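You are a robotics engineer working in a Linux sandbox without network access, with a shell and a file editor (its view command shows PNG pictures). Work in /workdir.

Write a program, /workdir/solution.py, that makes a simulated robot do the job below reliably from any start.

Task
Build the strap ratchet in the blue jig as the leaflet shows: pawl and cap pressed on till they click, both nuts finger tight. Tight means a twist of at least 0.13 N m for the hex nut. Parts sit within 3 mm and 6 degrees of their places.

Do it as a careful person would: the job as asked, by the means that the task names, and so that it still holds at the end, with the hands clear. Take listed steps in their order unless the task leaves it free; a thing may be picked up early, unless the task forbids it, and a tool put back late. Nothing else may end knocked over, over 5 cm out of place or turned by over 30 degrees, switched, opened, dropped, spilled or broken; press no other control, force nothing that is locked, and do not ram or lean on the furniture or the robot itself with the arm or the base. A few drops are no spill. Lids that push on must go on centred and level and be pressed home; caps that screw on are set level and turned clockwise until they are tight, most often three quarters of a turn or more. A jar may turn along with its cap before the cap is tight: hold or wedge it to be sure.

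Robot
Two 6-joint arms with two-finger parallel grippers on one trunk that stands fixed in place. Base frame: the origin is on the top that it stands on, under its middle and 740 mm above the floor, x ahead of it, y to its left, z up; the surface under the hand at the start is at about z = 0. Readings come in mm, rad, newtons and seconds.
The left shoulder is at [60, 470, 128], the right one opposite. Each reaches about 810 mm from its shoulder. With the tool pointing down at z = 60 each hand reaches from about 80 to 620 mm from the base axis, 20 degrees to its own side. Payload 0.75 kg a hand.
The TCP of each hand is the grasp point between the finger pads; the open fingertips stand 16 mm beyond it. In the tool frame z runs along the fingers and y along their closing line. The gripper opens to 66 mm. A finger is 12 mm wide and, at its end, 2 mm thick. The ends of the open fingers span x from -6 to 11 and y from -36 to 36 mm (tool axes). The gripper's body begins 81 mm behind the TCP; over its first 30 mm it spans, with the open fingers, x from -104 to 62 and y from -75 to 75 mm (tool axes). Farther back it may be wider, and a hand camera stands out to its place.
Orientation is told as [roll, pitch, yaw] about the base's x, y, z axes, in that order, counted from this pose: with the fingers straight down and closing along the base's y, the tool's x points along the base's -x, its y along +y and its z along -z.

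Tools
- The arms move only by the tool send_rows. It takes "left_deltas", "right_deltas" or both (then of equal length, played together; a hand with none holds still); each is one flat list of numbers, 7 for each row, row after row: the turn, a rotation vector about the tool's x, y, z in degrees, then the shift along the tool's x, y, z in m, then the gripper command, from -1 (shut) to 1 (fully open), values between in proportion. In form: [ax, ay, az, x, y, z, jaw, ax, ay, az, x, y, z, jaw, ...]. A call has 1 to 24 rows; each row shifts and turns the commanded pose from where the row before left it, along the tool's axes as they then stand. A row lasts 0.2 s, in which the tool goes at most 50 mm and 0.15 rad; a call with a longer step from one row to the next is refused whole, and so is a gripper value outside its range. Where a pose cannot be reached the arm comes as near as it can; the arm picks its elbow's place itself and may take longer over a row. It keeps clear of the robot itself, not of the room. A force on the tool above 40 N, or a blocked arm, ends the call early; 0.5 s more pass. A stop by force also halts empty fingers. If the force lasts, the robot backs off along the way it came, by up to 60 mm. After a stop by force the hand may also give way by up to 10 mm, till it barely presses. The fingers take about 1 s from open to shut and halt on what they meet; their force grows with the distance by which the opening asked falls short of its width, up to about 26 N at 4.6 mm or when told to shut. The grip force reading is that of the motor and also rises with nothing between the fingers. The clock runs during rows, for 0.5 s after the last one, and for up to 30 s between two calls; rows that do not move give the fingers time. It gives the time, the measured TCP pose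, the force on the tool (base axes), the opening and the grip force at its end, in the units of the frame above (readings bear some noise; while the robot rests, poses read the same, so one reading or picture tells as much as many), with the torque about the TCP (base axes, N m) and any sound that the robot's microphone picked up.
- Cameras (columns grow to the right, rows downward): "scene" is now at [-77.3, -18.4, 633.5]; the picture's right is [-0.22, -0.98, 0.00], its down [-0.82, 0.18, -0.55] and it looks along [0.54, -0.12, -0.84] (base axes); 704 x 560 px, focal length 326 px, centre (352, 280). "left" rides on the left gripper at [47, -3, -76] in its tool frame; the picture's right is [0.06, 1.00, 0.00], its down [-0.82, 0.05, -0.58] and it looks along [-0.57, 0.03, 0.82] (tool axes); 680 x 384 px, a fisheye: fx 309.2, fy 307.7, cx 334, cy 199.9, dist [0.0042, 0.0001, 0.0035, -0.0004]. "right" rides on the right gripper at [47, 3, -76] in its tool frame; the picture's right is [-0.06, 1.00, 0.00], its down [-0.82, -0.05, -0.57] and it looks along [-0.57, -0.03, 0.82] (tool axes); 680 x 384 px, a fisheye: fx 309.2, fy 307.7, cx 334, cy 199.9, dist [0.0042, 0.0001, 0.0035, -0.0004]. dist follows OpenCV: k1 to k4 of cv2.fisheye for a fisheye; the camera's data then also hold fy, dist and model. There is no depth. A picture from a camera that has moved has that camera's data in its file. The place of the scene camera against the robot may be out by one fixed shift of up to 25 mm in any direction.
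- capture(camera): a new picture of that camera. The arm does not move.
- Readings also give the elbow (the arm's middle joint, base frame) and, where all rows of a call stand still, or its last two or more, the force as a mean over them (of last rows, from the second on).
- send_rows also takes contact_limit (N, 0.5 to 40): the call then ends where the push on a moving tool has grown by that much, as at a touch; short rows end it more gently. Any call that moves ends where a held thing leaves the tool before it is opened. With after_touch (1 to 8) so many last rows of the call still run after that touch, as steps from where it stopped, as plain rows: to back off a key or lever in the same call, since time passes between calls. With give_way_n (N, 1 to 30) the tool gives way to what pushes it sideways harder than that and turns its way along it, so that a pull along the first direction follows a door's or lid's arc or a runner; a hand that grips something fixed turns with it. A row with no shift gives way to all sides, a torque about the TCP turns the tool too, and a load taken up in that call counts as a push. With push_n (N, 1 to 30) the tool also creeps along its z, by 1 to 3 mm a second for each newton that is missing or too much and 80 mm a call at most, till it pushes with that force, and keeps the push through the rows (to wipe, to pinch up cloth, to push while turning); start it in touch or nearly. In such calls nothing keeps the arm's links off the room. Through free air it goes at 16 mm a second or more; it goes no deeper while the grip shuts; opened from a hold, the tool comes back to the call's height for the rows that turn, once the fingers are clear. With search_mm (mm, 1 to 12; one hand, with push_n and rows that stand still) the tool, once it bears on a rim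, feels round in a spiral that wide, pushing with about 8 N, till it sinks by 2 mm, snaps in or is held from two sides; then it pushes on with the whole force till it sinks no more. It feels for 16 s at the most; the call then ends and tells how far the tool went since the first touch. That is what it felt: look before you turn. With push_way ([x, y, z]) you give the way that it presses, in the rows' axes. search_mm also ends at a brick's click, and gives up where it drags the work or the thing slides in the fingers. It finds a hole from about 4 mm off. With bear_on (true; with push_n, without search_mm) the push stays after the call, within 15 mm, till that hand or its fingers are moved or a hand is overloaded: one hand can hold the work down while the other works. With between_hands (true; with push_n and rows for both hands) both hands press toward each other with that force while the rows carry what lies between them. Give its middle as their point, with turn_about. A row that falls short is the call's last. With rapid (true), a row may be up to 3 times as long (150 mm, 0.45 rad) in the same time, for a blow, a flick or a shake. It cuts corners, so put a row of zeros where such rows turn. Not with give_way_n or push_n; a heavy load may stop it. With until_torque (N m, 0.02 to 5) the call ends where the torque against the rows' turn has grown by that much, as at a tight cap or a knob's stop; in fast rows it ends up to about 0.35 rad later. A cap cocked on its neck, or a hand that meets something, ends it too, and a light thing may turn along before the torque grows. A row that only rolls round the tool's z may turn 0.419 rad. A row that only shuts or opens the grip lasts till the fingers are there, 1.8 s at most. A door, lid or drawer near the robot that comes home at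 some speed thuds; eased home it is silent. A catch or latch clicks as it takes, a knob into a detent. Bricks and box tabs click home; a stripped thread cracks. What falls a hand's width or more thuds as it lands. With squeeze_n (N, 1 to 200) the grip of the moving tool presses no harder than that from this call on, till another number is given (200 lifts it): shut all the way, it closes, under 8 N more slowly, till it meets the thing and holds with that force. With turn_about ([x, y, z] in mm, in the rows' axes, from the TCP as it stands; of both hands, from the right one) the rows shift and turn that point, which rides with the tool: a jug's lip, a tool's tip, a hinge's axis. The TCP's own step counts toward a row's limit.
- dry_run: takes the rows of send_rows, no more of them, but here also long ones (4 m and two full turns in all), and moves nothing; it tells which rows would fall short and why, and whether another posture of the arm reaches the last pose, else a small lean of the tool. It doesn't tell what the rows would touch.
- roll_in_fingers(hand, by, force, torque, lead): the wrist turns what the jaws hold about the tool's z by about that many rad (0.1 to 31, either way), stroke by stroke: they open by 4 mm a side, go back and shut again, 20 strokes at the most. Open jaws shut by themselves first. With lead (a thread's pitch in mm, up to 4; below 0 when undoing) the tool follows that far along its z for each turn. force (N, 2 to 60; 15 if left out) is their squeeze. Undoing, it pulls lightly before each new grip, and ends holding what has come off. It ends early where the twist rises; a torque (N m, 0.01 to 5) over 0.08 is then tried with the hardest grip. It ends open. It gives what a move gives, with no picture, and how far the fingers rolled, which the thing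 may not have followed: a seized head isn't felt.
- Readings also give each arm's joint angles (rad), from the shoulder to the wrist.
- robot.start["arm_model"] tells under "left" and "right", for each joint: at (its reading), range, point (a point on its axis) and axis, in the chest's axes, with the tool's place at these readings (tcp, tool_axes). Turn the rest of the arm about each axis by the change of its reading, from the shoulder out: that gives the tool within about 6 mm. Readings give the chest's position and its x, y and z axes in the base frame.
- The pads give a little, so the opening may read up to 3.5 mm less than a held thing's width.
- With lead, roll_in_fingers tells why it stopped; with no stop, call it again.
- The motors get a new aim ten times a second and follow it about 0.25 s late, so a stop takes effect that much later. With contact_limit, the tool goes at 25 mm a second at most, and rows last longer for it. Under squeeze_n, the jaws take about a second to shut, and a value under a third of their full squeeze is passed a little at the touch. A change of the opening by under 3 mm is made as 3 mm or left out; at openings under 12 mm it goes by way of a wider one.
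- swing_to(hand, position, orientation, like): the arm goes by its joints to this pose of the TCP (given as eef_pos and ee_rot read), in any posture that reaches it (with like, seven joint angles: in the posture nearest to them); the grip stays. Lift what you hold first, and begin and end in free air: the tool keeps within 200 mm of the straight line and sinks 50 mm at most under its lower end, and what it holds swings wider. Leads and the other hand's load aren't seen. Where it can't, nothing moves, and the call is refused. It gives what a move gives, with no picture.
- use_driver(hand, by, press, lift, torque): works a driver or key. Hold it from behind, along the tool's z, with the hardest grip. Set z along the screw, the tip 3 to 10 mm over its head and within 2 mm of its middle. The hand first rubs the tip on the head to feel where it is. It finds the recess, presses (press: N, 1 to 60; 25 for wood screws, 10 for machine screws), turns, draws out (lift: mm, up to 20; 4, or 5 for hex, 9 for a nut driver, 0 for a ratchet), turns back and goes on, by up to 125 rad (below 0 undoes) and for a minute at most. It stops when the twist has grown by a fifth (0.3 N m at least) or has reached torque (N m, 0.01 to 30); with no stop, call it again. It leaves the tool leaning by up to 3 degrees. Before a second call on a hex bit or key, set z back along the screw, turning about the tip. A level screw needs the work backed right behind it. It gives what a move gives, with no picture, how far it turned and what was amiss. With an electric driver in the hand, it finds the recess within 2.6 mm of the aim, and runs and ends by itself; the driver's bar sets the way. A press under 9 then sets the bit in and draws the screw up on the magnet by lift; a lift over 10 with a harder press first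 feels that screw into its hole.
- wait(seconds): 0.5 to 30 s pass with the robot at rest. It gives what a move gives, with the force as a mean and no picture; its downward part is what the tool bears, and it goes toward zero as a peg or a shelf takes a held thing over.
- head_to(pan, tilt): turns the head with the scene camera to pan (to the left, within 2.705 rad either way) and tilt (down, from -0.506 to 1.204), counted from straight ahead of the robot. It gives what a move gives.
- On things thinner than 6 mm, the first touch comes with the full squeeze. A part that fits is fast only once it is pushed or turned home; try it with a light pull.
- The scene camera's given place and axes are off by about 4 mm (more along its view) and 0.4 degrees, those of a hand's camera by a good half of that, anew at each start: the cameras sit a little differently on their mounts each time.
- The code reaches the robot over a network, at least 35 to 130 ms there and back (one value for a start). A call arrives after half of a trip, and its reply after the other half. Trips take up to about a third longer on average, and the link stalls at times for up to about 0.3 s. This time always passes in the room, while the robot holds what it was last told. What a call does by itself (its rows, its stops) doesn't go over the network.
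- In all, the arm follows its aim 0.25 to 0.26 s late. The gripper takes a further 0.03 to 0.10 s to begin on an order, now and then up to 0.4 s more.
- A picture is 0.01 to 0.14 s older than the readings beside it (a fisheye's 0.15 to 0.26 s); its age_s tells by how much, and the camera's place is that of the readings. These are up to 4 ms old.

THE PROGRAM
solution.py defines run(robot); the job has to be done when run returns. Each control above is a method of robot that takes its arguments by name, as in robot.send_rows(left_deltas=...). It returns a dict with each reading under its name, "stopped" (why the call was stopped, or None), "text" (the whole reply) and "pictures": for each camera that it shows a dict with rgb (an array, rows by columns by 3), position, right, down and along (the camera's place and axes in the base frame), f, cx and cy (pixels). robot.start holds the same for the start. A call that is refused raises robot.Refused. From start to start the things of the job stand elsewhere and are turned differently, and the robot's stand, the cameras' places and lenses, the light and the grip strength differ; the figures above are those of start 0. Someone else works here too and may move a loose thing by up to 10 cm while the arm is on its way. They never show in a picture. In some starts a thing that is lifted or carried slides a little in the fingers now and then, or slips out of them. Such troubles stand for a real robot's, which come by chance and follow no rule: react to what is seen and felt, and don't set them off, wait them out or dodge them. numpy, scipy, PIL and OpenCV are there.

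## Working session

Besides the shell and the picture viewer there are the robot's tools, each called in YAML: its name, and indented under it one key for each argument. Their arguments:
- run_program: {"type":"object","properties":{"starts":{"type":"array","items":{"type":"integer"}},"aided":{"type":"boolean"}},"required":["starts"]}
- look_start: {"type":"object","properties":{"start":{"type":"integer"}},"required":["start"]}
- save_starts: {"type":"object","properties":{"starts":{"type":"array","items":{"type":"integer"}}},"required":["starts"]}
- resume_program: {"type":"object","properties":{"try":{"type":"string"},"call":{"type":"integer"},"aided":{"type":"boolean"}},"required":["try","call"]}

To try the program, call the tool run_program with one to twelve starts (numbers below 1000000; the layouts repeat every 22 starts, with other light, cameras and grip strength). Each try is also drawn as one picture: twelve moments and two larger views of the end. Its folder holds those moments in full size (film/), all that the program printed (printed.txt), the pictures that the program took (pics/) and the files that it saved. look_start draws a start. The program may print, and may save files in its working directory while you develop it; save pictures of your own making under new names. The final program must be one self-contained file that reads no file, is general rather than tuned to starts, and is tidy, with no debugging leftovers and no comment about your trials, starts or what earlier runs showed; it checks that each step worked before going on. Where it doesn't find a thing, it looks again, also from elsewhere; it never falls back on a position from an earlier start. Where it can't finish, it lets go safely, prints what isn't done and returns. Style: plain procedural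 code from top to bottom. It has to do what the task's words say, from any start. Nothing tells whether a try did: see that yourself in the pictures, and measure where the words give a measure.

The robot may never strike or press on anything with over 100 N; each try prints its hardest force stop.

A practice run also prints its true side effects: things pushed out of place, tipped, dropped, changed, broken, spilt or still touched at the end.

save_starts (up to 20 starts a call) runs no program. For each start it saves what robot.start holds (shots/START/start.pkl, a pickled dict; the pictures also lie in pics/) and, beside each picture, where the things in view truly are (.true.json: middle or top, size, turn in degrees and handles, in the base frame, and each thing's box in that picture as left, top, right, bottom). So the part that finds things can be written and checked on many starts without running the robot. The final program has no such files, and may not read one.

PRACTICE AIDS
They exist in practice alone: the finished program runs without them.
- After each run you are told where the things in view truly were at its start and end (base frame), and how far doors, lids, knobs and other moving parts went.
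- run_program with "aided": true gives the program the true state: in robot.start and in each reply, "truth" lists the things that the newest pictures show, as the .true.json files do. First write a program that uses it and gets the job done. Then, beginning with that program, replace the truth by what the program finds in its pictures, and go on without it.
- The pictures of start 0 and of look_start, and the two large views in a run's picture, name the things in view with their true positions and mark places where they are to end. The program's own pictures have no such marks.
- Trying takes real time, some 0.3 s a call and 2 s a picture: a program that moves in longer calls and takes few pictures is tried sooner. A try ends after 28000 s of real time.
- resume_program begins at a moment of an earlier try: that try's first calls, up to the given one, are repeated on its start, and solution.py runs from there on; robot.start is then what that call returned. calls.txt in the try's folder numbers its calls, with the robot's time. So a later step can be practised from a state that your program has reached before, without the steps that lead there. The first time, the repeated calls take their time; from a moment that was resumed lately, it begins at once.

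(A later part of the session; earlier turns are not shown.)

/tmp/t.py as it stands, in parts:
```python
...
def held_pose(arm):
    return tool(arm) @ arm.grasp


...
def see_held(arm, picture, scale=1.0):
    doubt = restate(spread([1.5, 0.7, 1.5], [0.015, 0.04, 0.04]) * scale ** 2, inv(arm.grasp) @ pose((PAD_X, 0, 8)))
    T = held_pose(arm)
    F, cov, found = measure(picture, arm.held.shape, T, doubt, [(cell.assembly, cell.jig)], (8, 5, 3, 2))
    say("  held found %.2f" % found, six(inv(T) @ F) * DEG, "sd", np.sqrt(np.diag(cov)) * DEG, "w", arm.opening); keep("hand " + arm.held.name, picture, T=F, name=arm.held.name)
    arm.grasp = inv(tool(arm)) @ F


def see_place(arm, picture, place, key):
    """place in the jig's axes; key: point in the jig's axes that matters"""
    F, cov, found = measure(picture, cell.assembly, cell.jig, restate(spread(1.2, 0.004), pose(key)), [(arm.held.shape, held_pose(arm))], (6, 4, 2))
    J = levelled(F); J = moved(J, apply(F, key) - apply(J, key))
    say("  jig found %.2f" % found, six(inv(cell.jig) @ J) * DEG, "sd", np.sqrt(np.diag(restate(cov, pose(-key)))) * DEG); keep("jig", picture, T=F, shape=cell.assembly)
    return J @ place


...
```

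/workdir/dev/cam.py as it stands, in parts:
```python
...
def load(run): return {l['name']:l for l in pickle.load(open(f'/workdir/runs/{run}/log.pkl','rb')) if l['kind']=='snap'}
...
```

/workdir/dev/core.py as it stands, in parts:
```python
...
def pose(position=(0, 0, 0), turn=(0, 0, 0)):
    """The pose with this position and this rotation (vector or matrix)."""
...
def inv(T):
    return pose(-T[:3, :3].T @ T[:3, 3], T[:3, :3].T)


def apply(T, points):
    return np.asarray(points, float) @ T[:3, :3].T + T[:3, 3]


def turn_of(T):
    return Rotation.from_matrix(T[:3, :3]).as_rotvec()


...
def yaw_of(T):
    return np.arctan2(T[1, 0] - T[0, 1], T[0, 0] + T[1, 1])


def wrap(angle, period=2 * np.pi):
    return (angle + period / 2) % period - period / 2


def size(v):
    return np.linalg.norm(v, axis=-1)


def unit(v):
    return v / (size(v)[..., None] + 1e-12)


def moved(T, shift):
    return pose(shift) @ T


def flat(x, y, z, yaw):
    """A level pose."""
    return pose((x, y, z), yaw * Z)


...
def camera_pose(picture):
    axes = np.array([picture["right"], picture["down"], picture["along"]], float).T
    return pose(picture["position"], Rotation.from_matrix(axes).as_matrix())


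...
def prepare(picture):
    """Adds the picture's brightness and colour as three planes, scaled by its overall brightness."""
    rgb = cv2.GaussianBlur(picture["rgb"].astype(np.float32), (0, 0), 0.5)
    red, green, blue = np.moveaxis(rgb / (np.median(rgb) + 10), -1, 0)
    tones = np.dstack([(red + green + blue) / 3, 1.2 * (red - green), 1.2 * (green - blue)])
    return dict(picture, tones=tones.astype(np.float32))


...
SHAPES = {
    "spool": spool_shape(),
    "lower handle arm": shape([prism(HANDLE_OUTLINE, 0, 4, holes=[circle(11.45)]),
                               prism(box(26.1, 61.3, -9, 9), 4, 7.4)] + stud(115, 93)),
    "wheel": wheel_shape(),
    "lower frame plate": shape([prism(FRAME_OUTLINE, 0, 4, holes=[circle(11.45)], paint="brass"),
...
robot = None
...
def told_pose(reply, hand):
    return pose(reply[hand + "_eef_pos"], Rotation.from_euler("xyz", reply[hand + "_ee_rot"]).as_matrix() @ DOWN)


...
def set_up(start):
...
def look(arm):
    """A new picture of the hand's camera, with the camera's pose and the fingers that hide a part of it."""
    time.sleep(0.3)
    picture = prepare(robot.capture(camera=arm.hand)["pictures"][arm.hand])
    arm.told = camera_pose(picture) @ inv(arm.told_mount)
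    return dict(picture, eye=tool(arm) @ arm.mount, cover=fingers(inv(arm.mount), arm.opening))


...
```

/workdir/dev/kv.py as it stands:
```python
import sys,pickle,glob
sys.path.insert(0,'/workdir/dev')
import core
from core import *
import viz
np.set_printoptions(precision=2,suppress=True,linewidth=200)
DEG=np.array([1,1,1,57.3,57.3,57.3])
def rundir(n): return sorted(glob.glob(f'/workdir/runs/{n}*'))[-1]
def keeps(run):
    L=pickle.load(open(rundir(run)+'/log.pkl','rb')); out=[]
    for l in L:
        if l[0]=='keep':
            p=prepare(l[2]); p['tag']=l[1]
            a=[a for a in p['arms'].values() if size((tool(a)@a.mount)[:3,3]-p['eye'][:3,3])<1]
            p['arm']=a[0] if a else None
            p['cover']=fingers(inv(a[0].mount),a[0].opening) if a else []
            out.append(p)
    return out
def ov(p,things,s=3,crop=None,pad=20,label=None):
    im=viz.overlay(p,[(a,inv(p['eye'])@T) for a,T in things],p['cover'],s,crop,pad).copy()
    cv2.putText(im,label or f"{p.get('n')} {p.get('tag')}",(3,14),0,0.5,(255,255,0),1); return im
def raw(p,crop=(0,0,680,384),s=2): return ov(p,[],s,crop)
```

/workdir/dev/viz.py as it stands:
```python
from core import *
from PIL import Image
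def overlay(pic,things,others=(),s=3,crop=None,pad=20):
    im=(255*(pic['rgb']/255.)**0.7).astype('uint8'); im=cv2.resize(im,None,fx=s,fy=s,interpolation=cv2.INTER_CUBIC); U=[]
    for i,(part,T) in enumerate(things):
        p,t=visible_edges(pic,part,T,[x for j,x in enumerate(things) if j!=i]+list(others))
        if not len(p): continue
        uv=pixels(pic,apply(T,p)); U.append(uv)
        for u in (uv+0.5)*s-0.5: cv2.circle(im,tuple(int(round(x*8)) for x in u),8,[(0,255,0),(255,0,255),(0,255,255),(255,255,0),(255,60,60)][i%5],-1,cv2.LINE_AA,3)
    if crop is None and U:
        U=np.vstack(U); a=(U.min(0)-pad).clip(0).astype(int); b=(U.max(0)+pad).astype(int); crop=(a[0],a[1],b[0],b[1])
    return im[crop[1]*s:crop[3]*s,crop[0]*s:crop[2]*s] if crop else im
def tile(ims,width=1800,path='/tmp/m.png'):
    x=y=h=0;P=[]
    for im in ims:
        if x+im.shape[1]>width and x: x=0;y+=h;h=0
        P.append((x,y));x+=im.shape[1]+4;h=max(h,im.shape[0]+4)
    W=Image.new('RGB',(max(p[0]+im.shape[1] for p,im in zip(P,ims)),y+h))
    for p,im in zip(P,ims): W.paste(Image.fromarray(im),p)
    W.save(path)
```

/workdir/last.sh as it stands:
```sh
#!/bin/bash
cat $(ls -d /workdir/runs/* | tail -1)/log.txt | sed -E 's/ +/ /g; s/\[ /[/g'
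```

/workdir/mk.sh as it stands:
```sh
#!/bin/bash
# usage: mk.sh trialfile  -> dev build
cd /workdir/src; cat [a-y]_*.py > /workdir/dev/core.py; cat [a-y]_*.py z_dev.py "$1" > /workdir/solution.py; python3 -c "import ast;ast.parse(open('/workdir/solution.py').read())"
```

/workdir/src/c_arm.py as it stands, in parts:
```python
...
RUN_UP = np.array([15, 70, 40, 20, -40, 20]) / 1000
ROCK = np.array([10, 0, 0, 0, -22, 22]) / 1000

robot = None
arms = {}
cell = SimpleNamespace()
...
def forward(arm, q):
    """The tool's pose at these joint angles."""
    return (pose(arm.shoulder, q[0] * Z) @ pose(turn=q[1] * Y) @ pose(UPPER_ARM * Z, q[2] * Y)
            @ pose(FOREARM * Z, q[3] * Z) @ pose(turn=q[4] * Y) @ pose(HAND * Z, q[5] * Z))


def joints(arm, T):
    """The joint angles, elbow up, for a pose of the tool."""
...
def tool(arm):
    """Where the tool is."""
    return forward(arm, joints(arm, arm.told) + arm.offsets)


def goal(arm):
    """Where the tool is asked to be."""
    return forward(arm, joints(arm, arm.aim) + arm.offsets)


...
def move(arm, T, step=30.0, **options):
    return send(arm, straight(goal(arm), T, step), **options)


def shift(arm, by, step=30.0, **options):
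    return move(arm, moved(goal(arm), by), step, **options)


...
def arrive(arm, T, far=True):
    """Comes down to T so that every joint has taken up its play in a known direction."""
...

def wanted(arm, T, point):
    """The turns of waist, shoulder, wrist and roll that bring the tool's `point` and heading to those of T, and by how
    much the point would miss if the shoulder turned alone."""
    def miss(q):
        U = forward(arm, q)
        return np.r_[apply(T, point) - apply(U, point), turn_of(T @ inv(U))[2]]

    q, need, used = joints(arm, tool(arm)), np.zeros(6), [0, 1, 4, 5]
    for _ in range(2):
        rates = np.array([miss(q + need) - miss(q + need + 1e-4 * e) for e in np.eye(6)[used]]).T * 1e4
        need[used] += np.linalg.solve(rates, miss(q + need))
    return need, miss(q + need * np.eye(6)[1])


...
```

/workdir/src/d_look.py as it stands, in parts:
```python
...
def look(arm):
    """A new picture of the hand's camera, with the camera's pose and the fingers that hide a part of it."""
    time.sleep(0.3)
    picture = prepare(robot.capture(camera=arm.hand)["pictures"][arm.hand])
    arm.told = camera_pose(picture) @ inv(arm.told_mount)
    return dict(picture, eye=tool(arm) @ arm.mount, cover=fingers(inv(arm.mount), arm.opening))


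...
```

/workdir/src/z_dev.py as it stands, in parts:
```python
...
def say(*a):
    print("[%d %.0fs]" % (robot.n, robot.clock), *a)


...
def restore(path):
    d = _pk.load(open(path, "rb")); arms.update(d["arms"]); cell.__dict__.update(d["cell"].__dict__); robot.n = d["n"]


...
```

resume_program:
  try: "018_start17"
  call: 42

```text
start 17: the program ran to its end; ended at 125 s after 31 calls; force stops 0; side effects: rt spool is still touched; picture: runs/021_start17/film.png
truly, at the start (base frame, mm): slotted spool middle [438.0, -43.0, 49.0], turned -127.0 degrees; lower handle arm middle [404.0, 322.0, 67.0], turned -81.0 degrees; toothed wheel middle [350.0, -240.0, 23.0], turned -90.0 degrees; lower frame plate middle [331.0, 306.0, 59.0], turned -81.0 degrees; spacer sleeve middle [260.0, 35.0, 27.0], turned 105.0 degrees; handle grip middle [177.0, -396.0, 35.0], turned -3.0 degrees; upper frame plate middle [257.0, 295.0, 28.0], turned -81.0 degrees; toothed wheel middle [350.0, -340.0, 23.0], turned -90.0 degrees; upper handle arm middle [182.0, 289.0, 23.0], turned -81.0 degrees; locking pawl middle [563.0, -358.0, 7.0], turned 120.0 degrees; spool cap middle [176.0, -323.0, 7.0], turned -126.0 degrees; hex nut middle [265.0, -264.0, 15.0], turned -56.0 degrees; hex nut middle [451.0, 8.0, 6.0], turned 116.0 degrees; plate rest middle [296.0, 304.0, 11.0], turned -81.0 degrees; ratchet parts board middle [350.0, -300.0, 14.0], turned -90.0 degrees; leaflet middle [630.0, -64.0, 133.0], turned -90.0 degrees
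truly, at the end (base frame, mm): slotted spool middle [349.0, 4.0, 96.0], turned -91.0 degrees; lower handle arm middle [404.0, 322.0, 67.0], turned -81.0 degrees; toothed wheel middle [350.0, -240.0, 23.0], turned -90.0 degrees; lower frame plate middle [331.0, 306.0, 59.0], turned -81.0 degrees; spacer sleeve middle [260.0, 35.0, 27.0], turned 105.0 degrees; handle grip middle [177.0, -396.0, 35.0], turned -3.0 degrees; upper frame plate middle [257.0, 295.0, 28.0], turned -81.0 degrees; toothed wheel middle [350.0, -340.0, 23.0], turned -90.0 degrees; upper handle arm middle [182.0, 289.0, 23.0], turned -81.0 degrees; spool cap middle [176.0, -323.0, 7.0], turned -126.0 degrees; hex nut middle [265.0, -264.0, 15.0], turned -56.0 degrees; hex nut middle [451.0, 8.0, 6.0], turned 116.0 degrees; leaflet middle [630.0, -64.0, 133.0], turned -90.0 degrees; plate rest middle [296.0, 304.0, 11.0], turned -81.0 degrees; ratchet parts board middle [350.0, -300.0, 14.0], turned -90.0 degrees
 [-3.  -2.2 -5.2]
 purge   [ 4. 12. -5. -2. 12.  8.] [-1.8 -0.9 -3.2]
 purge   [ 4. 12. -7. -2. 14.  8.] [-1.7 -1.  -3.1]
[73 125s] end wall 36 cpu 1
```

```bash
/workdir/last.sh
```

```text
step [-1. 2. 2. -1. 4. -3.] [0.2 -2.2 1.2]
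 purge [3. 2. -0. 0. 4. 6.] [-1. -1.3 1. ]
 purge [1. 3. -0. 0. 3. 0.] [-0.4 -1.1 0.4]
step [-4. 7. -0. 7. 8. -0.] [0.5 -2.7 -1.5]
 purge [-0. 7. -2. 2. 4. 2.] [0. -1.8 -1.5]
 purge [-0. 9. -2. 2. -1. 2.] [0.8 -1.1 -1.6]
step [2. 9. -2. 2. 7. 1.] [-1.9 -0.7 -1.9]
 purge [2. 9. -2. 2. 4. -1.] [-1.4 -0.4 -1.8]
 purge [2. 9. -0. -1. -0. 4.] [-0.9 -0.8 -2.7]
step [-1. 9. -0. 0. 5. -1.] [0. -2.4 -3.2]
 purge [-1. 9. -0. 2. 5. -1.] [-0.2 -2.2 -3.2]
 purge [-1. 10. -0. 0. 2. -1.] [0.3 -1.6 -3.1]
step [-3. 10. -0. 8. 6. 2.] [0.4 -2.6 -3. ]
 purge [-1. 10. -0. 5. 4. -2.] [-0.1 -1.6 -3.1]
 purge [-1. 10. -0. 5. 4. -2.] [-0.2 -1.6 -3.2]
step [3. 10. -0. 3. 6. -1.] [-2.1 -0.9 -3.3]
 purge [3. 10. -2. 0. 6. 4.] [-1.5 -0.8 -3.2]
 purge [3. 10. -2. 0. 4. 4.] [-1.3 -0.6 -3.2]
step [3. 10. -2. -4. 10. 3.] [-2. -1.4 -3.5]
 purge [3. 12. -2. -2. 9. 3.] [-1.5 -1.2 -3.3]
 purge [3. 12. -4. 0. 9. 1.] [-1.3 -1.3 -3.3]
step [3. 12. -2. -2. 0. 8.] [-0. -0.4 -3.2]
 purge [3. 12. -2. -2. 4. 8.] [-0.7 -1.3 -3.4]
 purge [3. 12. -2. -2. 4. 9.] [-1.1 -1.2 -3.6]
step [1. 12. 2. 1. -2. 4.] [0. -1.4 -4.5]
 purge [1. 12. 2. 0. 2. 6.] [-0.3 -2. -4.7]
 purge [3. 12. 2. -4. 2. 8.] [-1.4 -1.8 -4.9]
step [4. 12. -0. -2. 14. 4.] [-3. -2.2 -5.2]
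 purge [4. 12. -5. -2. 12. 8.] [-1.8 -0.9 -3.2]
 purge [4. 12. -7. -2. 14. 8.] [-1.7 -1. -3.1]
[73 125s] end wall 36 cpu 1
```

```bash
cd /workdir; python3 - <<'E'
s=open('src/c_arm.py').read()
i=s.index('def wanted(')
s=s[:i]+'''def steer(arm, T, point, gain=0.7):
    """One move of the tool's `point` toward where it lies at T. Shoulder and elbow have much play, so they are not
    turned back for a small error: the wrist makes up for them."""
    now = tool(arm)
    q, used = joints(arm, now), [0, 1, 4, 5]
    to = apply(now, point) + (apply(T, point) - apply(now, point)) * [gain, gain, 1]

    def miss(turns):
        U = forward(arm, q + turns)
        return np.r_[to - apply(U, point), turn_of(T @ inv(U))[2] - (1 - gain) * turn_of(T @ inv(now))[2]]

    need = (joints(arm, T) - q) * gain
    need[2] *= not -0.03 < need[2] < 0
    for _ in range(2):
        rates = np.array([miss(need) - miss(need + 1e-4 * e) for e in np.eye(6)[used]]).T * 1e4
        need[used] += np.linalg.solve(rates, miss(need))
    need[1] *= not -0.03 < need[1] < 0
    return move(arm, forward(arm, joints(arm, goal(arm)) + need), 8)


def lag(arm):
    """How far the tool stays above where it is asked to be: a measure of how hard it bears on something."""
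    return tool(arm)[2, 3] - goal(arm)[2, 3]
'''
s=s.replace("ROCK = np.array([10, 0, 0, 0, -22, 22]) / 1000\n","")
open('src/c_arm.py','w').write(s)
E
cat > trials/t5.py <<'E'


def about(point, turn):
    return pose(point, turn) @ pose(-point)


def trial():
    restore("/workdir/runs/018_start17/ck_held.pkl")
    arm = [a for a in arms.values() if a.held][0]; rng = np.random.default_rng(0)
    place = flat(0, 0, 14, 0)
    if abs(wrap(yaw_of(cell.jig @ place) - yaw_of(held_pose(arm)))) > 1: place = place @ pose(turn=np.pi * Z)
    target = cell.jig @ place
    inward = unit((arm.shoulder - target[:3, 3]) * [1, 1, 0]); axis = np.cross(Z, inward)
    for k in range(4):
        tilted = lambda a, up, fwd: moved(about(target[:3, 3], a * axis) @ target, (9.5 + up) * Z + fwd * inward)
        arrive(arm, tilted(0.14, 12, -2.5) @ inv(arm.grasp), False)
        pic = look(arm); see_held(arm, pic, 0.6); target = see_place(arm, pic, place, np.array([0, 0, 23.]))
        target = moved(target, np.r_[rng.normal(0, .5, 2), 0])
        def st(tag):
            d = held_pose(arm)[:3, 3] - target[:3, 3]; t = turn_of(held_pose(arm) @ inv(target)) * 57.3; p = (goal(arm) - tool(arm))[:3, 3]
            say(tag, "fwd/side/up", np.array([d @ inward, d @ axis, d[2] - 9.5]), "tilt/side/yaw", np.array([t @ axis, t @ inward, t[2]]), "pull", np.array([p @ inward, p @ axis, p[2]]))
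        for up in (10, 7, 4, 1, -1):
            steer(arm, tilted(0.14, up, -2.5) @ inv(arm.grasp), arm.grasp[:3, 3]); st("down")
        shift(arm, 4 * inward - 2 * Z, 3); st("fwd")
        shift(arm, 3 * inward - 1 * Z, 3); st("fwd")
        for i in range(4):
            move(arm, about(held_pose(arm)[:3, 3], -0.035 * axis) @ goal(arm), 5); st("straighten")
        shift(arm, -4 * inward - 4 * Z, 3); st("back")
        for i in range(3):
            shift(arm, -4 * Z, 4); st("down")
            if lag(arm) > 12: break
        pic = look(arm); see_held(arm, pic, 1); st("seen")
        shift(arm, 50 * Z, 10)
E
cat trials/lib.py trials/t5.py > /tmp/t.py; ./mk.sh /tmp/t.py
```

```text
(no output)
```

resume_program:
  try: "018_start17"
  call: 42

```text
start 17: the program ran to its end; ended at 184 s after 78 calls; force stops 0; side effects: rt spool is still touched; picture: runs/022_start17/film.png
truly, at the start (base frame, mm): slotted spool middle [438.0, -43.0, 49.0], turned -127.0 degrees; lower handle arm middle [404.0, 322.0, 67.0], turned -81.0 degrees; toothed wheel middle [350.0, -240.0, 23.0], turned -90.0 degrees; lower frame plate middle [331.0, 306.0, 59.0], turned -81.0 degrees; spacer sleeve middle [260.0, 35.0, 27.0], turned 105.0 degrees; handle grip middle [177.0, -396.0, 35.0], turned -3.0 degrees; upper frame plate middle [257.0, 295.0, 28.0], turned -81.0 degrees; toothed wheel middle [350.0, -340.0, 23.0], turned -90.0 degrees; upper handle arm middle [182.0, 289.0, 23.0], turned -81.0 degrees; locking pawl middle [563.0, -358.0, 7.0], turned 120.0 degrees; spool cap middle [176.0, -323.0, 7.0], turned -126.0 degrees; hex nut middle [265.0, -264.0, 15.0], turned -56.0 degrees; hex nut middle [451.0, 8.0, 6.0], turned 116.0 degrees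; plate rest middle [296.0, 304.0, 11.0], turned -81.0 degrees; ratchet parts board middle [350.0, -300.0, 14.0], turned -90.0 degrees; leaflet middle [630.0, -64.0, 133.0], turned -90.0 degrees
truly, at the end (base frame, mm): slotted spool middle [347.0, 0.0, 85.0], turned -90.0 degrees; lower handle arm middle [404.0, 322.0, 67.0], turned -81.0 degrees; toothed wheel middle [350.0, -240.0, 23.0], turned -90.0 degrees; lower frame plate middle [331.0, 306.0, 59.0], turned -81.0 degrees; spacer sleeve middle [260.0, 35.0, 27.0], turned 105.0 degrees; handle grip middle [177.0, -396.0, 35.0], turned -3.0 degrees; upper frame plate middle [257.0, 295.0, 28.0], turned -81.0 degrees; toothed wheel middle [350.0, -340.0, 23.0], turned -90.0 degrees; upper handle arm middle [182.0, 289.0, 23.0], turned -81.0 degrees; spool cap middle [176.0, -323.0, 7.0], turned -126.0 degrees; hex nut middle [265.0, -264.0, 15.0], turned -56.0 degrees; hex nut middle [451.0, 8.0, 6.0], turned 116.0 degrees; leaflet middle [630.0, -64.0, 133.0], turned -90.0 degrees; ratchet parts board middle [350.0, -300.0, 14.0], turned -90.0 degrees; plate rest middle [296.0, 304.0, 11.0], turned -81.0 degrees
3] w 21.4
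[119 182s] seen fwd/side/up [ 0.98 -0.26 -8.6 ] tilt/side/yaw [ 0.44  0.03 -0.85] pull [  0.    -1.29 -14.56]
[120 184s] end wall 106 cpu 2
```

```bash
/workdir/last.sh
```

```text
[45 86s] held found 0.92 [0.41 -0.19 0.68 -0.04 0.02 0.33] sd [0.19 0.07 0.3 0.08 0.22 0.2 ] w 21.2
[45 86s] jig found 0.93 [-0.7 -0.24 1.61 0. 0. 0.15] sd [0.1 0.06 0.14 0.13 0.13 0.08]
[46 88s] down fwd/side/up [-1.43 1.25 9.44] tilt/side/yaw [7.8 0.18 0. ] pull [0.09 -0.08 -3.85]
[47 89s] down fwd/side/up [-1.41 0.95 5.6 ] tilt/side/yaw [7.57 0.02 -0.02] pull [-0.43 -0.67 -2.47]
[48 91s] down fwd/side/up [-1.75 0.14 3.3 ] tilt/side/yaw [7.58 0.02 -0.01] pull [-0.64 -0.49 -1.77]
[49 92s] down fwd/side/up [-4.18 0.57 3.56] tilt/side/yaw [8.2 0.11 -0.01] pull [1.04 -0.92 -4.3 ]
[50 93s] down fwd/side/up [-4.1 0.49 0.49] tilt/side/yaw [8.45 0.15 -0.11] pull [1.87 -1.15 -5.74]
[51 94s] fwd fwd/side/up [-4.07 1.65 -0.35] tilt/side/yaw [9.03 0.1 -0.32] pull [5.44 -2.33 -6.86]
[52 96s] fwd fwd/side/up [-0.95 2.18 -1.44] tilt/side/yaw [9.18 0.21 -0.15] pull [5.22 -2.79 -6.76]
[53 97s] straighten fwd/side/up [3.93 2.31 -4.11] tilt/side/yaw [6.74 0.04 -0.02] pull [0.87 -3.04 -3.93]
[54 98s] straighten fwd/side/up [4.5 2.45 -3.95] tilt/side/yaw [4.81 -0.06 -0.19] pull [0.39 -3.25 -4.06]
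[55 100s] straighten fwd/side/up [4.98 2.47 -4.54] tilt/side/yaw [2.96 -0.1 -0.3 ] pull [-0.06 -3.3 -3.45]
[56 101s] straighten fwd/side/up [4.9 2.55 -4.9 ] tilt/side/yaw [0.77 -0.06 0.02] pull [0.27 -3.35 -3.08]
[57 102s] back fwd/side/up [2.8 2.63 -8.12] tilt/side/yaw [0.27 -0.15 -0.09] pull [-1.29 -3.5 -3.85]
[58 104s] down fwd/side/up [2.12 2.14 -8.91] tilt/side/yaw [0.34 -0.11 -0.1 ] pull [-0.66 -2.98 -7.06]
[59 105s] down fwd/side/up [-0.09 1.69 -9.4 ] tilt/side/yaw [0.88 -0.09 -0.04] pull [1.18 -2.51 -10.59]
[60 106s] down fwd/side/up [-0.09 1.69 -9.5 ] tilt/side/yaw [0.88 -0.09 -0.04] pull [1.18 -2.51 -14.49]
[61 106s] held found 0.91 [0.63 -0.17 0.38 -0.19 -0.96 -0.97] sd [0.27 0.09 0.33 0.09 0.29 0.2 ] w 21.2
[61 106s] seen fwd/side/up [-0.05 0.22 -8.63] tilt/side/yaw [0.05 0.23 -1.1 ] pull [1.71 -0.86 -14.99]
[65 112s] held found 0.34 [0.92 -0.8 -0.26 -0.3 -0.35 -0.42] sd [0.49 0.17 0.59 0.25 0.74 0.22] w 21.4
[65 112s] jig found 0.88 [-0.82 -0.21 2. 0. 0. 0.13] sd [0.1 0.06 0.14 0.13 0.13 0.08]
[66 114s] down fwd/side/up [0.13 1.01 6.92] tilt/side/yaw [7.19 -0.05 -0.09] pull [-1.41 -1.18 -2.05]
[67 115s] down fwd/side/up [-1.57 1.07 6.95] tilt/side/yaw [7.56 -0. -0.16] pull [-1.4 -1.93 -2.01]
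[68 116s] down fwd/side/up [-4.29 0.25 5.72] tilt/side/yaw [8.3 0.03 -0.16] pull [0.37 -1.81 -3.7 ]
[69 118s] down fwd/side/up [-3.17 -0.61 1.61] tilt/side/yaw [8.24 0.05 -0.15] pull [0.38 -1.1 -4.29]
[70 119s] down fwd/side/up [-2.81 -0.45 0.39] tilt/side/yaw [8.16 0.16 0.21] pull [0.42 -0.73 -5.67]
[71 120s] fwd fwd/side/up [-2.94 0.03 -0.39] tilt/side/yaw [8.61 -0.13 -0.01] pull [4.25 -1.4 -6.87]
[72 122s] fwd fwd/side/up [-1.26 1.22 -1.08] tilt/side/yaw [8.66 -0.13 -0.35] pull [5.53 -2.59 -7.17]
[73 123s] straighten fwd/side/up [5.24 3.28 -4.08] tilt/side/yaw [6.25 0.02 0.02] pull [-0.44 -4.56 -3.98]
[74 124s] straighten fwd/side/up [6. 3.08 -3.98] tilt/side/yaw [4.01 -0.05 -0.26] pull [-0.9 -4.41 -4.09]
[75 126s] straighten fwd/side/up [6.07 2.91 -3.93] tilt/side/yaw [2.46 -0.02 0. ] pull [-1.14 -4.21 -4.19]
[76 127s] straighten fwd/side/up [6.33 2.93 -3.32] tilt/side/yaw [0.16 0.06 -0.17] pull [-1.05 -4.19 -4.82]
[77 128s] back fwd/side/up [2.89 2.12 -2.63] tilt/side/yaw [0.26 0.03 0.17] pull [-1.68 -3.38 -9.52]
[78 130s] down fwd/side/up [1.56 1.65 -2.12] tilt/side/yaw [0.57 0.05 0.14] pull [-0.56 -2.9 -14.03]
[79 130s] held found 0.71 [-3.31 1.04 -2.68 0.76 6.15 -5.24] sd [0.27 0.07 0.63 0.06 0.25 0.14] w 21.4
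[79 130s] seen fwd/side/up [-2.1 -0.93 -4.28] tilt/side/yaw [6.31 -2.56 -5.11] pull [-0.37 -1.17 -14.53]
[83 135s] held found 0.68 [-0.35 0.08 -0.86 0.05 0.21 -0.09] sd [0.25 0.07 0.43 0.06 0.24 0.14] w 21.4
[83 135s] jig found 0.90 [-0.74 -0.65 1.53 0. 0. 0.13] sd [0.09 0.06 0.14 0.14 0.13 0.08]
[84 137s] down fwd/side/up [-3.6 2.56 9.71] tilt/side/yaw [8.1 0.07 0.33] pull [1.18 -1.95 -4.12]
[85 138s] down fwd/side/up [-2.4 0.14 5.91] tilt/side/yaw [8.07 -0.01 -0.08] pull [0.73 -1.35 -3.02]
[86 140s] down fwd/side/up [-1.81 0.45 4.11] tilt/side/yaw [7.9 0.18 -0.11] pull [0.16 -1.62 -3.13]
[87 141s] down fwd/side/up [-0.97 0.55 -0.13] tilt/side/yaw [7.47 0.18 -0.16] pull [-0.8 -1.94 -2.01]
[88 142s] down fwd/side/up [-3.7 -0.71 -1.12] tilt/side/yaw [8. -0.16 -0.13] pull [0.75 -1.21 -1.89]
[89 143s] fwd fwd/side/up [-2.94 -0.61 -3.47] tilt/side/yaw [8.46 -0.12 -0.25] pull [3.65 -1.27 -1.51]
[90 145s] fwd fwd/side/up [0.7 2.75 -6.7 ] tilt/side/yaw [8.26 0.03 -0.31] pull [3.16 -4.53 0.71]
[91 146s] straighten fwd/side/up [4.17 3.4 -4.85] tilt/side/yaw [6.33 0.01 -0.02] pull [-0.4 -5.19 -1.02]
[92 147s] straighten fwd/side/up [4.62 3.57 -4.94] tilt/side/yaw [4.32 0.1 -0.39] pull [-0.8 -5.3 -0.95]
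[93 148s] straighten fwd/side/up [4.76 3.58 -5.2 ] tilt/side/yaw [2.31 0.04 -0.08] pull [-0.91 -5.35 -0.71]
[94 150s] straighten fwd/side/up [5.09 3.56 -5.81] tilt/side/yaw [0.35 -0.06 -0.19] pull [-1.25 -5.41 -0.14]
[95 151s] back fwd/side/up [3.16 3.39 -7. ] tilt/side/yaw [-0.1 -0.12 -0.38] pull [-2.98 -5.3 -2.92]
[96 153s] down fwd/side/up [2.86 3.32 -6.9 ] tilt/side/yaw [-0.1 -0.12 -0.38] pull [-2.67 -5.22 -7.02]
[97 154s] down fwd/side/up [1.27 2.86 -6.32] tilt/side/yaw [0.27 -0.26 -0.32] pull [-1.37 -4.87 -11.63]
[98 156s] down fwd/side/up [-0.44 2.62 -6.02] tilt/side/yaw [0.73 -0.21 -0.36] pull [0. -4.59 -15.96]
[99 156s] held found 0.93 [0.11 0.05 5.24 0.22 0.5 -1.36] sd [0.17 0.05 0.32 0.05 0.2 0.13] w 21.4
[99 156s] seen fwd/side/up [-0.74 0.64 -0.58] tilt/side/yaw [1.33 -0.28 -1.77] pull [0.39 -2.49 -16.16]
[103 162s] held found 0.92 [-0.15 0.14 0.42 0.32 0.57 -0.21] sd [0.16 0.05 0.33 0.04 0.18 0.14] w 21.4
[103 162s] jig found 0.88 [-0.76 -0.53 1.33 0. 0. 0.14] sd [0.08 0.06 0.14 0.13 0.12 0.08]
[104 163s] down fwd/side/up [-1.55 0.29 8.73] tilt/side/yaw [8.22 -0.06 0.47] pull [-0.04 -0.51 -3.78]
[105 164s] down fwd/side/up [-0.66 0.11 5.81] tilt/side/yaw [7.89 -0.08 0.24] pull [-1.36 -0.59 -2.6 ]
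[106 166s] down fwd/side/up [-3.37 0.45 5.34] tilt/side/yaw [8.44 -0.13 -0.1 ] pull [-0.16 -1.11 -3.93]
[107 167s] down fwd/side/up [-3.06 0.97 0.83] tilt/side/yaw [8.07 0.04 -0.2 ] pull [0.17 -1.9 -3.76]
[108 168s] down fwd/side/up [-3.25 1.09 0.83] tilt/side/yaw [8.07 0.04 -0.09] pull [0.73 -2.68 -5.58]
[109 170s] fwd fwd/side/up [-3.62 1.76 0.18] tilt/side/yaw [8.75 0.15 -0.32] pull [4.66 -3.28 -6.92]
[110 171s] fwd fwd/side/up [-1.68 2.12 -0.6 ] tilt/side/yaw [9. 0.16 -0.35] pull [5.55 -3.64 -7.12]
[111 172s] straighten fwd/side/up [2.99 2.25 -3.23] tilt/side/yaw [6.78 0.38 -0.12] pull [1.27 -3.61 -4.29]
[112 173s] straighten fwd/side/up [3.1 2.52 -3.6 ] tilt/side/yaw [4.83 0.37 -0.29] pull [1.28 -3.9 -3.88]
[113 175s] straighten fwd/side/up [3.76 2.6 -4.13] tilt/side/yaw [2.74 0.34 -0.25] pull [0.81 -4.01 -3.29]
[114 176s] straighten fwd/side/up [4.03 2.73 -4.41] tilt/side/yaw [0.7 0.39 -0.33] pull [0.68 -4.12 -2.98]
[115 177s] back fwd/side/up [3.01 2.2 -8.1 ] tilt/side/yaw [-0.14 0.33 -0.43] pull [-1.75 -3.63 -3.24]
[116 179s] down fwd/side/up [2.46 2.18 -8.3 ] tilt/side/yaw [0.01 0.38 -0.45] pull [-1.31 -3.58 -7.05]
[117 180s] down fwd/side/up [1.27 2.01 -8.7 ] tilt/side/yaw [0.22 0.42 -0.36] pull [-0.25 -3.38 -10.66]
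[118 182s] down fwd/side/up [1.22 2.1 -8.8 ] tilt/side/yaw [0.22 0.42 -0.36] pull [-0.19 -3.47 -14.56]
[119 182s] held found 0.91 [-0.04 -0.13 0.21 -0.21 0.26 -0.44] sd [0.23 0.05 0.37 0.05 0.24 0.13] w 21.4
[119 182s] seen fwd/side/up [0.98 -0.26 -8.6 ] tilt/side/yaw [0.44 0.03 -0.85] pull [0. -1.29 -14.56]
[120 184s] end wall 106 cpu 2
```

```bash
cd /workdir; cat > dev/r2.py <<'E'
import sys,pickle
sys.path.insert(0,'/workdir/dev')
from kv import *
L=pickle.load(open(rundir(sys.argv[1])+'/log.pkl','rb'))
d=pickle.load(open(rundir('018')+'/ck_held.pkl','rb')); arm=[a for a in d['arms'].values() if a.held][0]; h=arm.hand
prev=None
for l in L[1:]:
    if l[0]=='send_rows': prev=l[2]
    if l[0]=='capture':
        p=l[2]['pictures'][h]; T=camera_pose(p)@inv(arm.told_mount); U=told_pose(prev,h)
        print(T[:3,3]-U[:3,3], turn_of(T@inv(U))*57.3, [k for k in l[2] if k!='pictures'], p['age_s'], p['position'], p['along'])
E
python3 dev/r2.py 022
cat > dev/r3.py <<'E'
import sys
sys.path.insert(0,'/workdir/dev')
from kv import *
K=[k for k in keeps('022') if k['tag'].startswith('hand')]
viz.tile([ov(k,[(SHAPES['spool'],k['T'])],2,(200,120,480,384)) for k in K],1750)
E
python3 dev/r3.py
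```

```text
[-1.61  1.12  0.52] [ 0.05 -0.02 -0.06] ['stopped', 'text', 'taken'] 0.219 [323.4 -74.9 125.2] [ 0.29  0.83 -0.47]
[-1.1   1.31  0.49] [ 0.07 -0.04 -0.09] ['stopped', 'text', 'taken'] 0.207 [328.6 -67.  110.7] [ 0.26  0.77 -0.58]
[-1.59  0.88  0.69] [ 0.07 -0.01 -0.13] ['stopped', 'text', 'taken'] 0.215 [325.  -76.  125.2] [ 0.28  0.84 -0.46]
[-1.35  1.06  0.48] [ 0.09 -0.07 -0.03] ['stopped', 'text', 'taken'] 0.21 [329.8 -69.  117. ] [ 0.24  0.79 -0.56]
[-1.87  1.11  0.34] [ 0.08 -0.09 -0.12] ['stopped', 'text', 'taken'] 0.222 [331.4 -70.3 136.1] [ 0.2   0.81 -0.55]
[-1.57  1.43  0.19] [ 0.04 -0.05 -0.05] ['stopped', 'text', 'taken'] 0.228 [336.5 -61.8 123.3] [ 0.16  0.74 -0.65]
[-1.65  1.08  0.07] [ 0.07 -0.01 -0.04] ['stopped', 'text', 'taken'] 0.216 [332.4 -69.2 132.8] [ 0.19  0.81 -0.56]
[-1.73  1.3  -0.  ] [ 0.13 -0.   -0.06] ['stopped', 'text', 'taken'] 0.228 [338.1 -60.  116.4] [ 0.14  0.73 -0.67]
```

View /tmp/m.png

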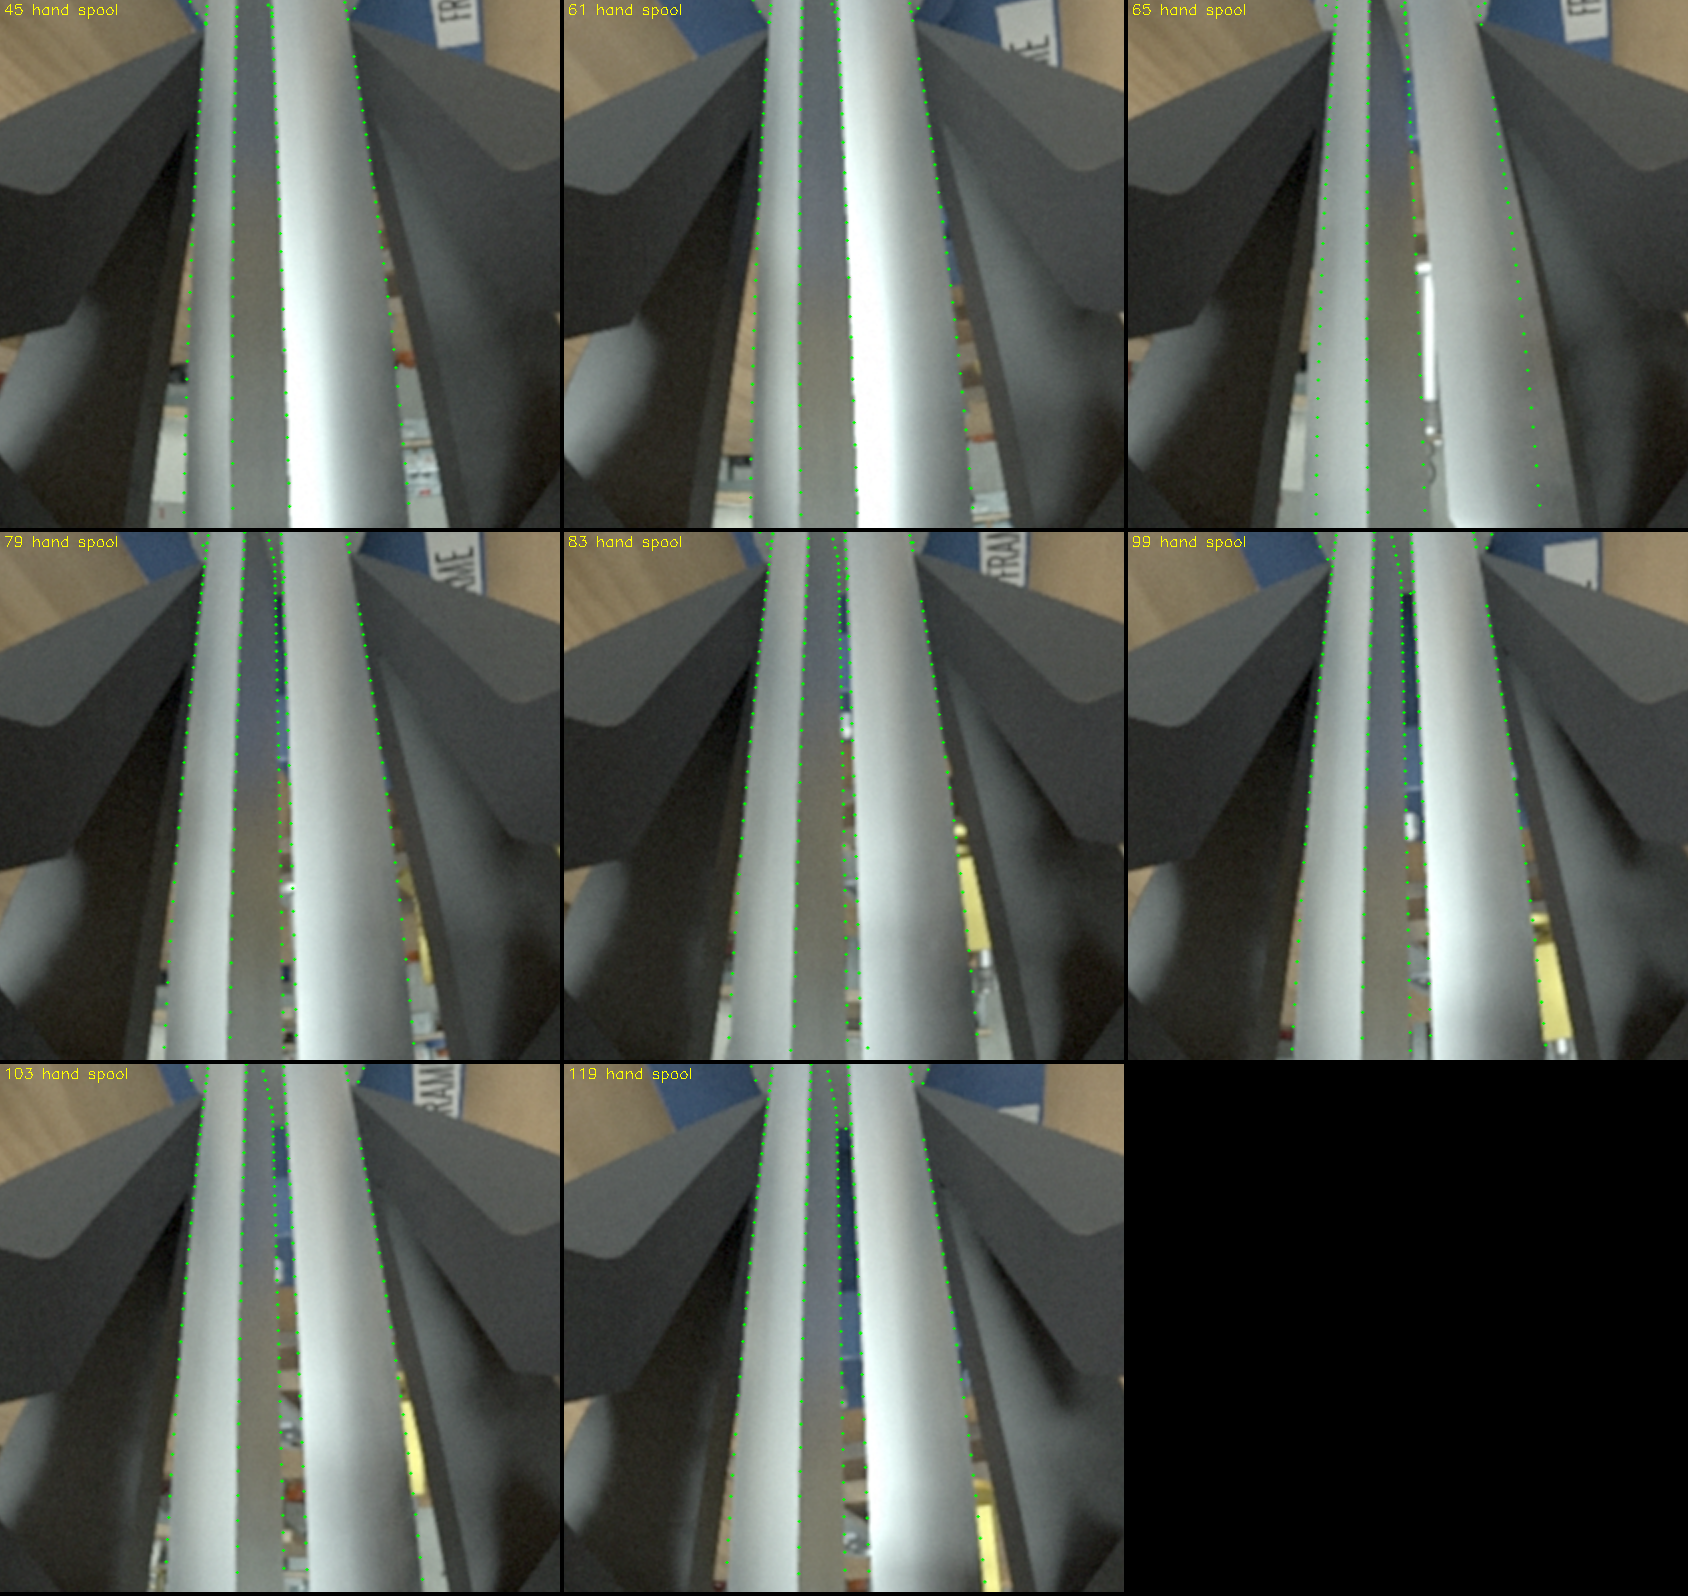

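```bash
cd /workdir; cat > dev/r4.py <<'E'
import sys,pickle
sys.path.insert(0,'/workdir/dev')
from kv import *
for run in ['009_start17','009_start2','009_start22','005','006']:
    L=pickle.load(open(rundir(run)+'/log.pkl','rb'))
    for h in ('left','right'):
        prev=None; D=[]
        for l in L:
            r=l[2] if len(l)>2 else None
            if not isinstance(r,dict): continue
            if h+'_eef_pos' in r: prev=r
            if h in (r.get('pictures') or {}) and prev:
                p=r['pictures'][h]; D.append((told_pose(prev,h),camera_pose(p)))
        if len(D)<4: continue
        A=np.vstack([np.c_[U[:3,:3],np.eye(3)] for U,C in D]); y=np.concatenate([C[:3,3]-U[:3,3] for U,C in D])
        x=np.linalg.lstsq(A,y,rcond=None)[0]; x0=np.linalg.lstsq(A[:,:3],y,rcond=None)[0]
        rot=np.array([turn_of(inv(D[0][1])@D[0][0]@inv(U)@C) for U,C in D])*57.3
        print(run,h,len(D),'mount',x[:3],'base',x[3:],'res',(A@x-y).reshape(-1,3).std(0),'res without',(A[:,:3]@x0-y).reshape(-1,3).std(0),'rot sd',rot.std(0))
E
python3 dev/r4.py; python3 -c "
import json;print(open('/workdir/start0/pics/000_right.json').read())"
```

```text
009_start17 left 7 mount [ 46.82  -3.11 -75.35] base [1.03 0.55 1.62] res [0.09 0.2  0.3 ] res without [0.24 0.46 0.32] rot sd [0.03 0.04 0.04]
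009_start17 right 7 mount [ 47.25   3.12 -75.73] base [-1.37 -0.4   0.19] res [0.19 0.18 0.25] res without [0.39 0.6  0.21] rot sd [0.02 0.04 0.02]
009_start2 left 7 mount [ 47.05  -2.99 -75.63] base [0.07 1.25 1.26] res [0.14 0.16 0.42] res without [0.47 0.28 0.48] rot sd [0.04 0.03 0.04]
009_start2 right 7 mount [ 47.07   2.87 -75.6 ] base [ 0.1  -1.77  0.34] res [0.1  0.21 0.23] res without [0.77 0.32 0.24] rot sd [0.02 0.03 0.04]
009_start22 left 7 mount [ 47.05  -2.99 -75.63] base [0.07 1.25 1.26] res [0.14 0.16 0.42] res without [0.47 0.28 0.48] rot sd [0.04 0.03 0.04]
009_start22 right 7 mount [ 47.07   2.87 -75.6 ] base [ 0.1  -1.77  0.34] res [0.1  0.21 0.23] res without [0.77 0.32 0.24] rot sd [0.02 0.03 0.04]
{"position": [319.3, -202.9, 302.8], "right": [0.058, 0.9983, -0.0045], "down": [0.8219, -0.0453, 0.5677], "along": [0.5666, -0.0366, -0.8231], "f": 309.2, "cx": 334.0, "cy": 199.9, "fy": 307.7, "dist": [0.0042, 0.0001, 0.0035, -0.0004], "model": "fisheye", "age_s": 0.191}Traceback (most recent call last):
  File "/workdir/dev/r4.py", line 9, in <module>
    r=l[2] if len(l)>2 else None
      ~^^^
KeyError: 2
```

```bash
cd /workdir
python3 - <<'E'
s=open('src/d_look.py').read()
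s=s.replace('''    time.sleep(0.3)
    picture = prepare(robot.capture(camera=arm.hand)["pictures"][arm.hand])
    arm.told = camera_pose(picture) @ inv(arm.told_mount)
''','''    time.sleep(0.15)
    picture = prepare(robot.capture(camera=arm.hand)["pictures"][arm.hand])
''')
open('src/d_look.py','w').write(s)
E
cat > dev/r5.py <<'E'
# pull after upward / downward motions against posture
import sys,pickle
sys.path.insert(0,'/workdir/dev')
from kv import *
D=[]
for run in sorted(glob.glob('/workdir/runs/0[012]*')):
    try: L=pickle.load(open(run+'/log.pkl','rb'))
    except Exception: continue
    if not isinstance(L[0],tuple) or L[0][0]!='start': continue
    st=L[0][2]
    if st['clock']>0: 
        continue
    core.arms.clear(); set_up(st)
    for l in L[1:]:
        if l[0]!='send_rows': continue
        for h,a in core.arms.items():
            if h+'_deltas' in l[1]:
                Q=[joints(a,a.aim)]
                for w in np.array(l[1][h+'_deltas']).reshape(-1,7):
                    a.aim=a.aim@pose(w[3:6]*1000,np.radians(w[:3])); Q.append(joints(a,a.aim))
                T=told_pose(l[2],h); Q=np.array(Q)
                if l[2]['stopped']: a.aim=T; continue
                d=Q[-1]-Q[max(-len(Q),-7)]
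                D.append(np.r_[size((T[:3,3]-a.shoulder)[:2]),Q[-1],d,Q[-1]-joints(a,T),size(Q[-1]-Q[-2])])
D=np.array(D); print(len(D))
for j in (1,2):
    for sg in (-1,1):
        m=(D[:,7+j]*sg>0.09)&(D[:,-1]<1e-6 if 0 else True)
        E=D[m]; E=E[np.argsort(E[:,0])]
        print(j,sg,[(int(e[0]),int(e[13+j]*1e3)) for e in E])
E
python3 dev/r5.py
```

```text
49
1 -1 [(254, -17), (255, -14), (256, -16), (257, -18), (258, -23), (258, -20), (260, -25), (260, -22), (261, -29), (265, -30), (271, -24), (291, -30), (353, -16), (382, -6), (435, -11), (473, -26), (480, -14), (500, -30), (515, -38), (529, -13), (565, -29)]
1 1 [(367, 19), (398, 14), (482, 10), (500, 9), (506, 2), (519, -3), (524, 12), (525, -15), (525, 0), (527, 7), (538, 7), (553, 10), (571, -9), (585, -3)]
2 -1 [(367, -14), (398, 6), (482, -8), (500, 9), (506, 5), (519, 18), (524, -7), (525, 10), (525, 10), (527, -4), (538, 6), (553, -4), (571, 33), (585, 22)]
2 1 [(254, -2), (255, -11), (256, -7), (257, 7), (258, 7), (260, -1), (260, 3), (261, 6), (265, 9), (271, 6), (291, 8), (353, 5), (382, 7), (435, 9), (473, 6), (480, 7), (500, 12), (515, 19), (522, 6), (524, 10), (529, 7), (547, 7), (565, 6), (569, 23), (577, 7)]
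```

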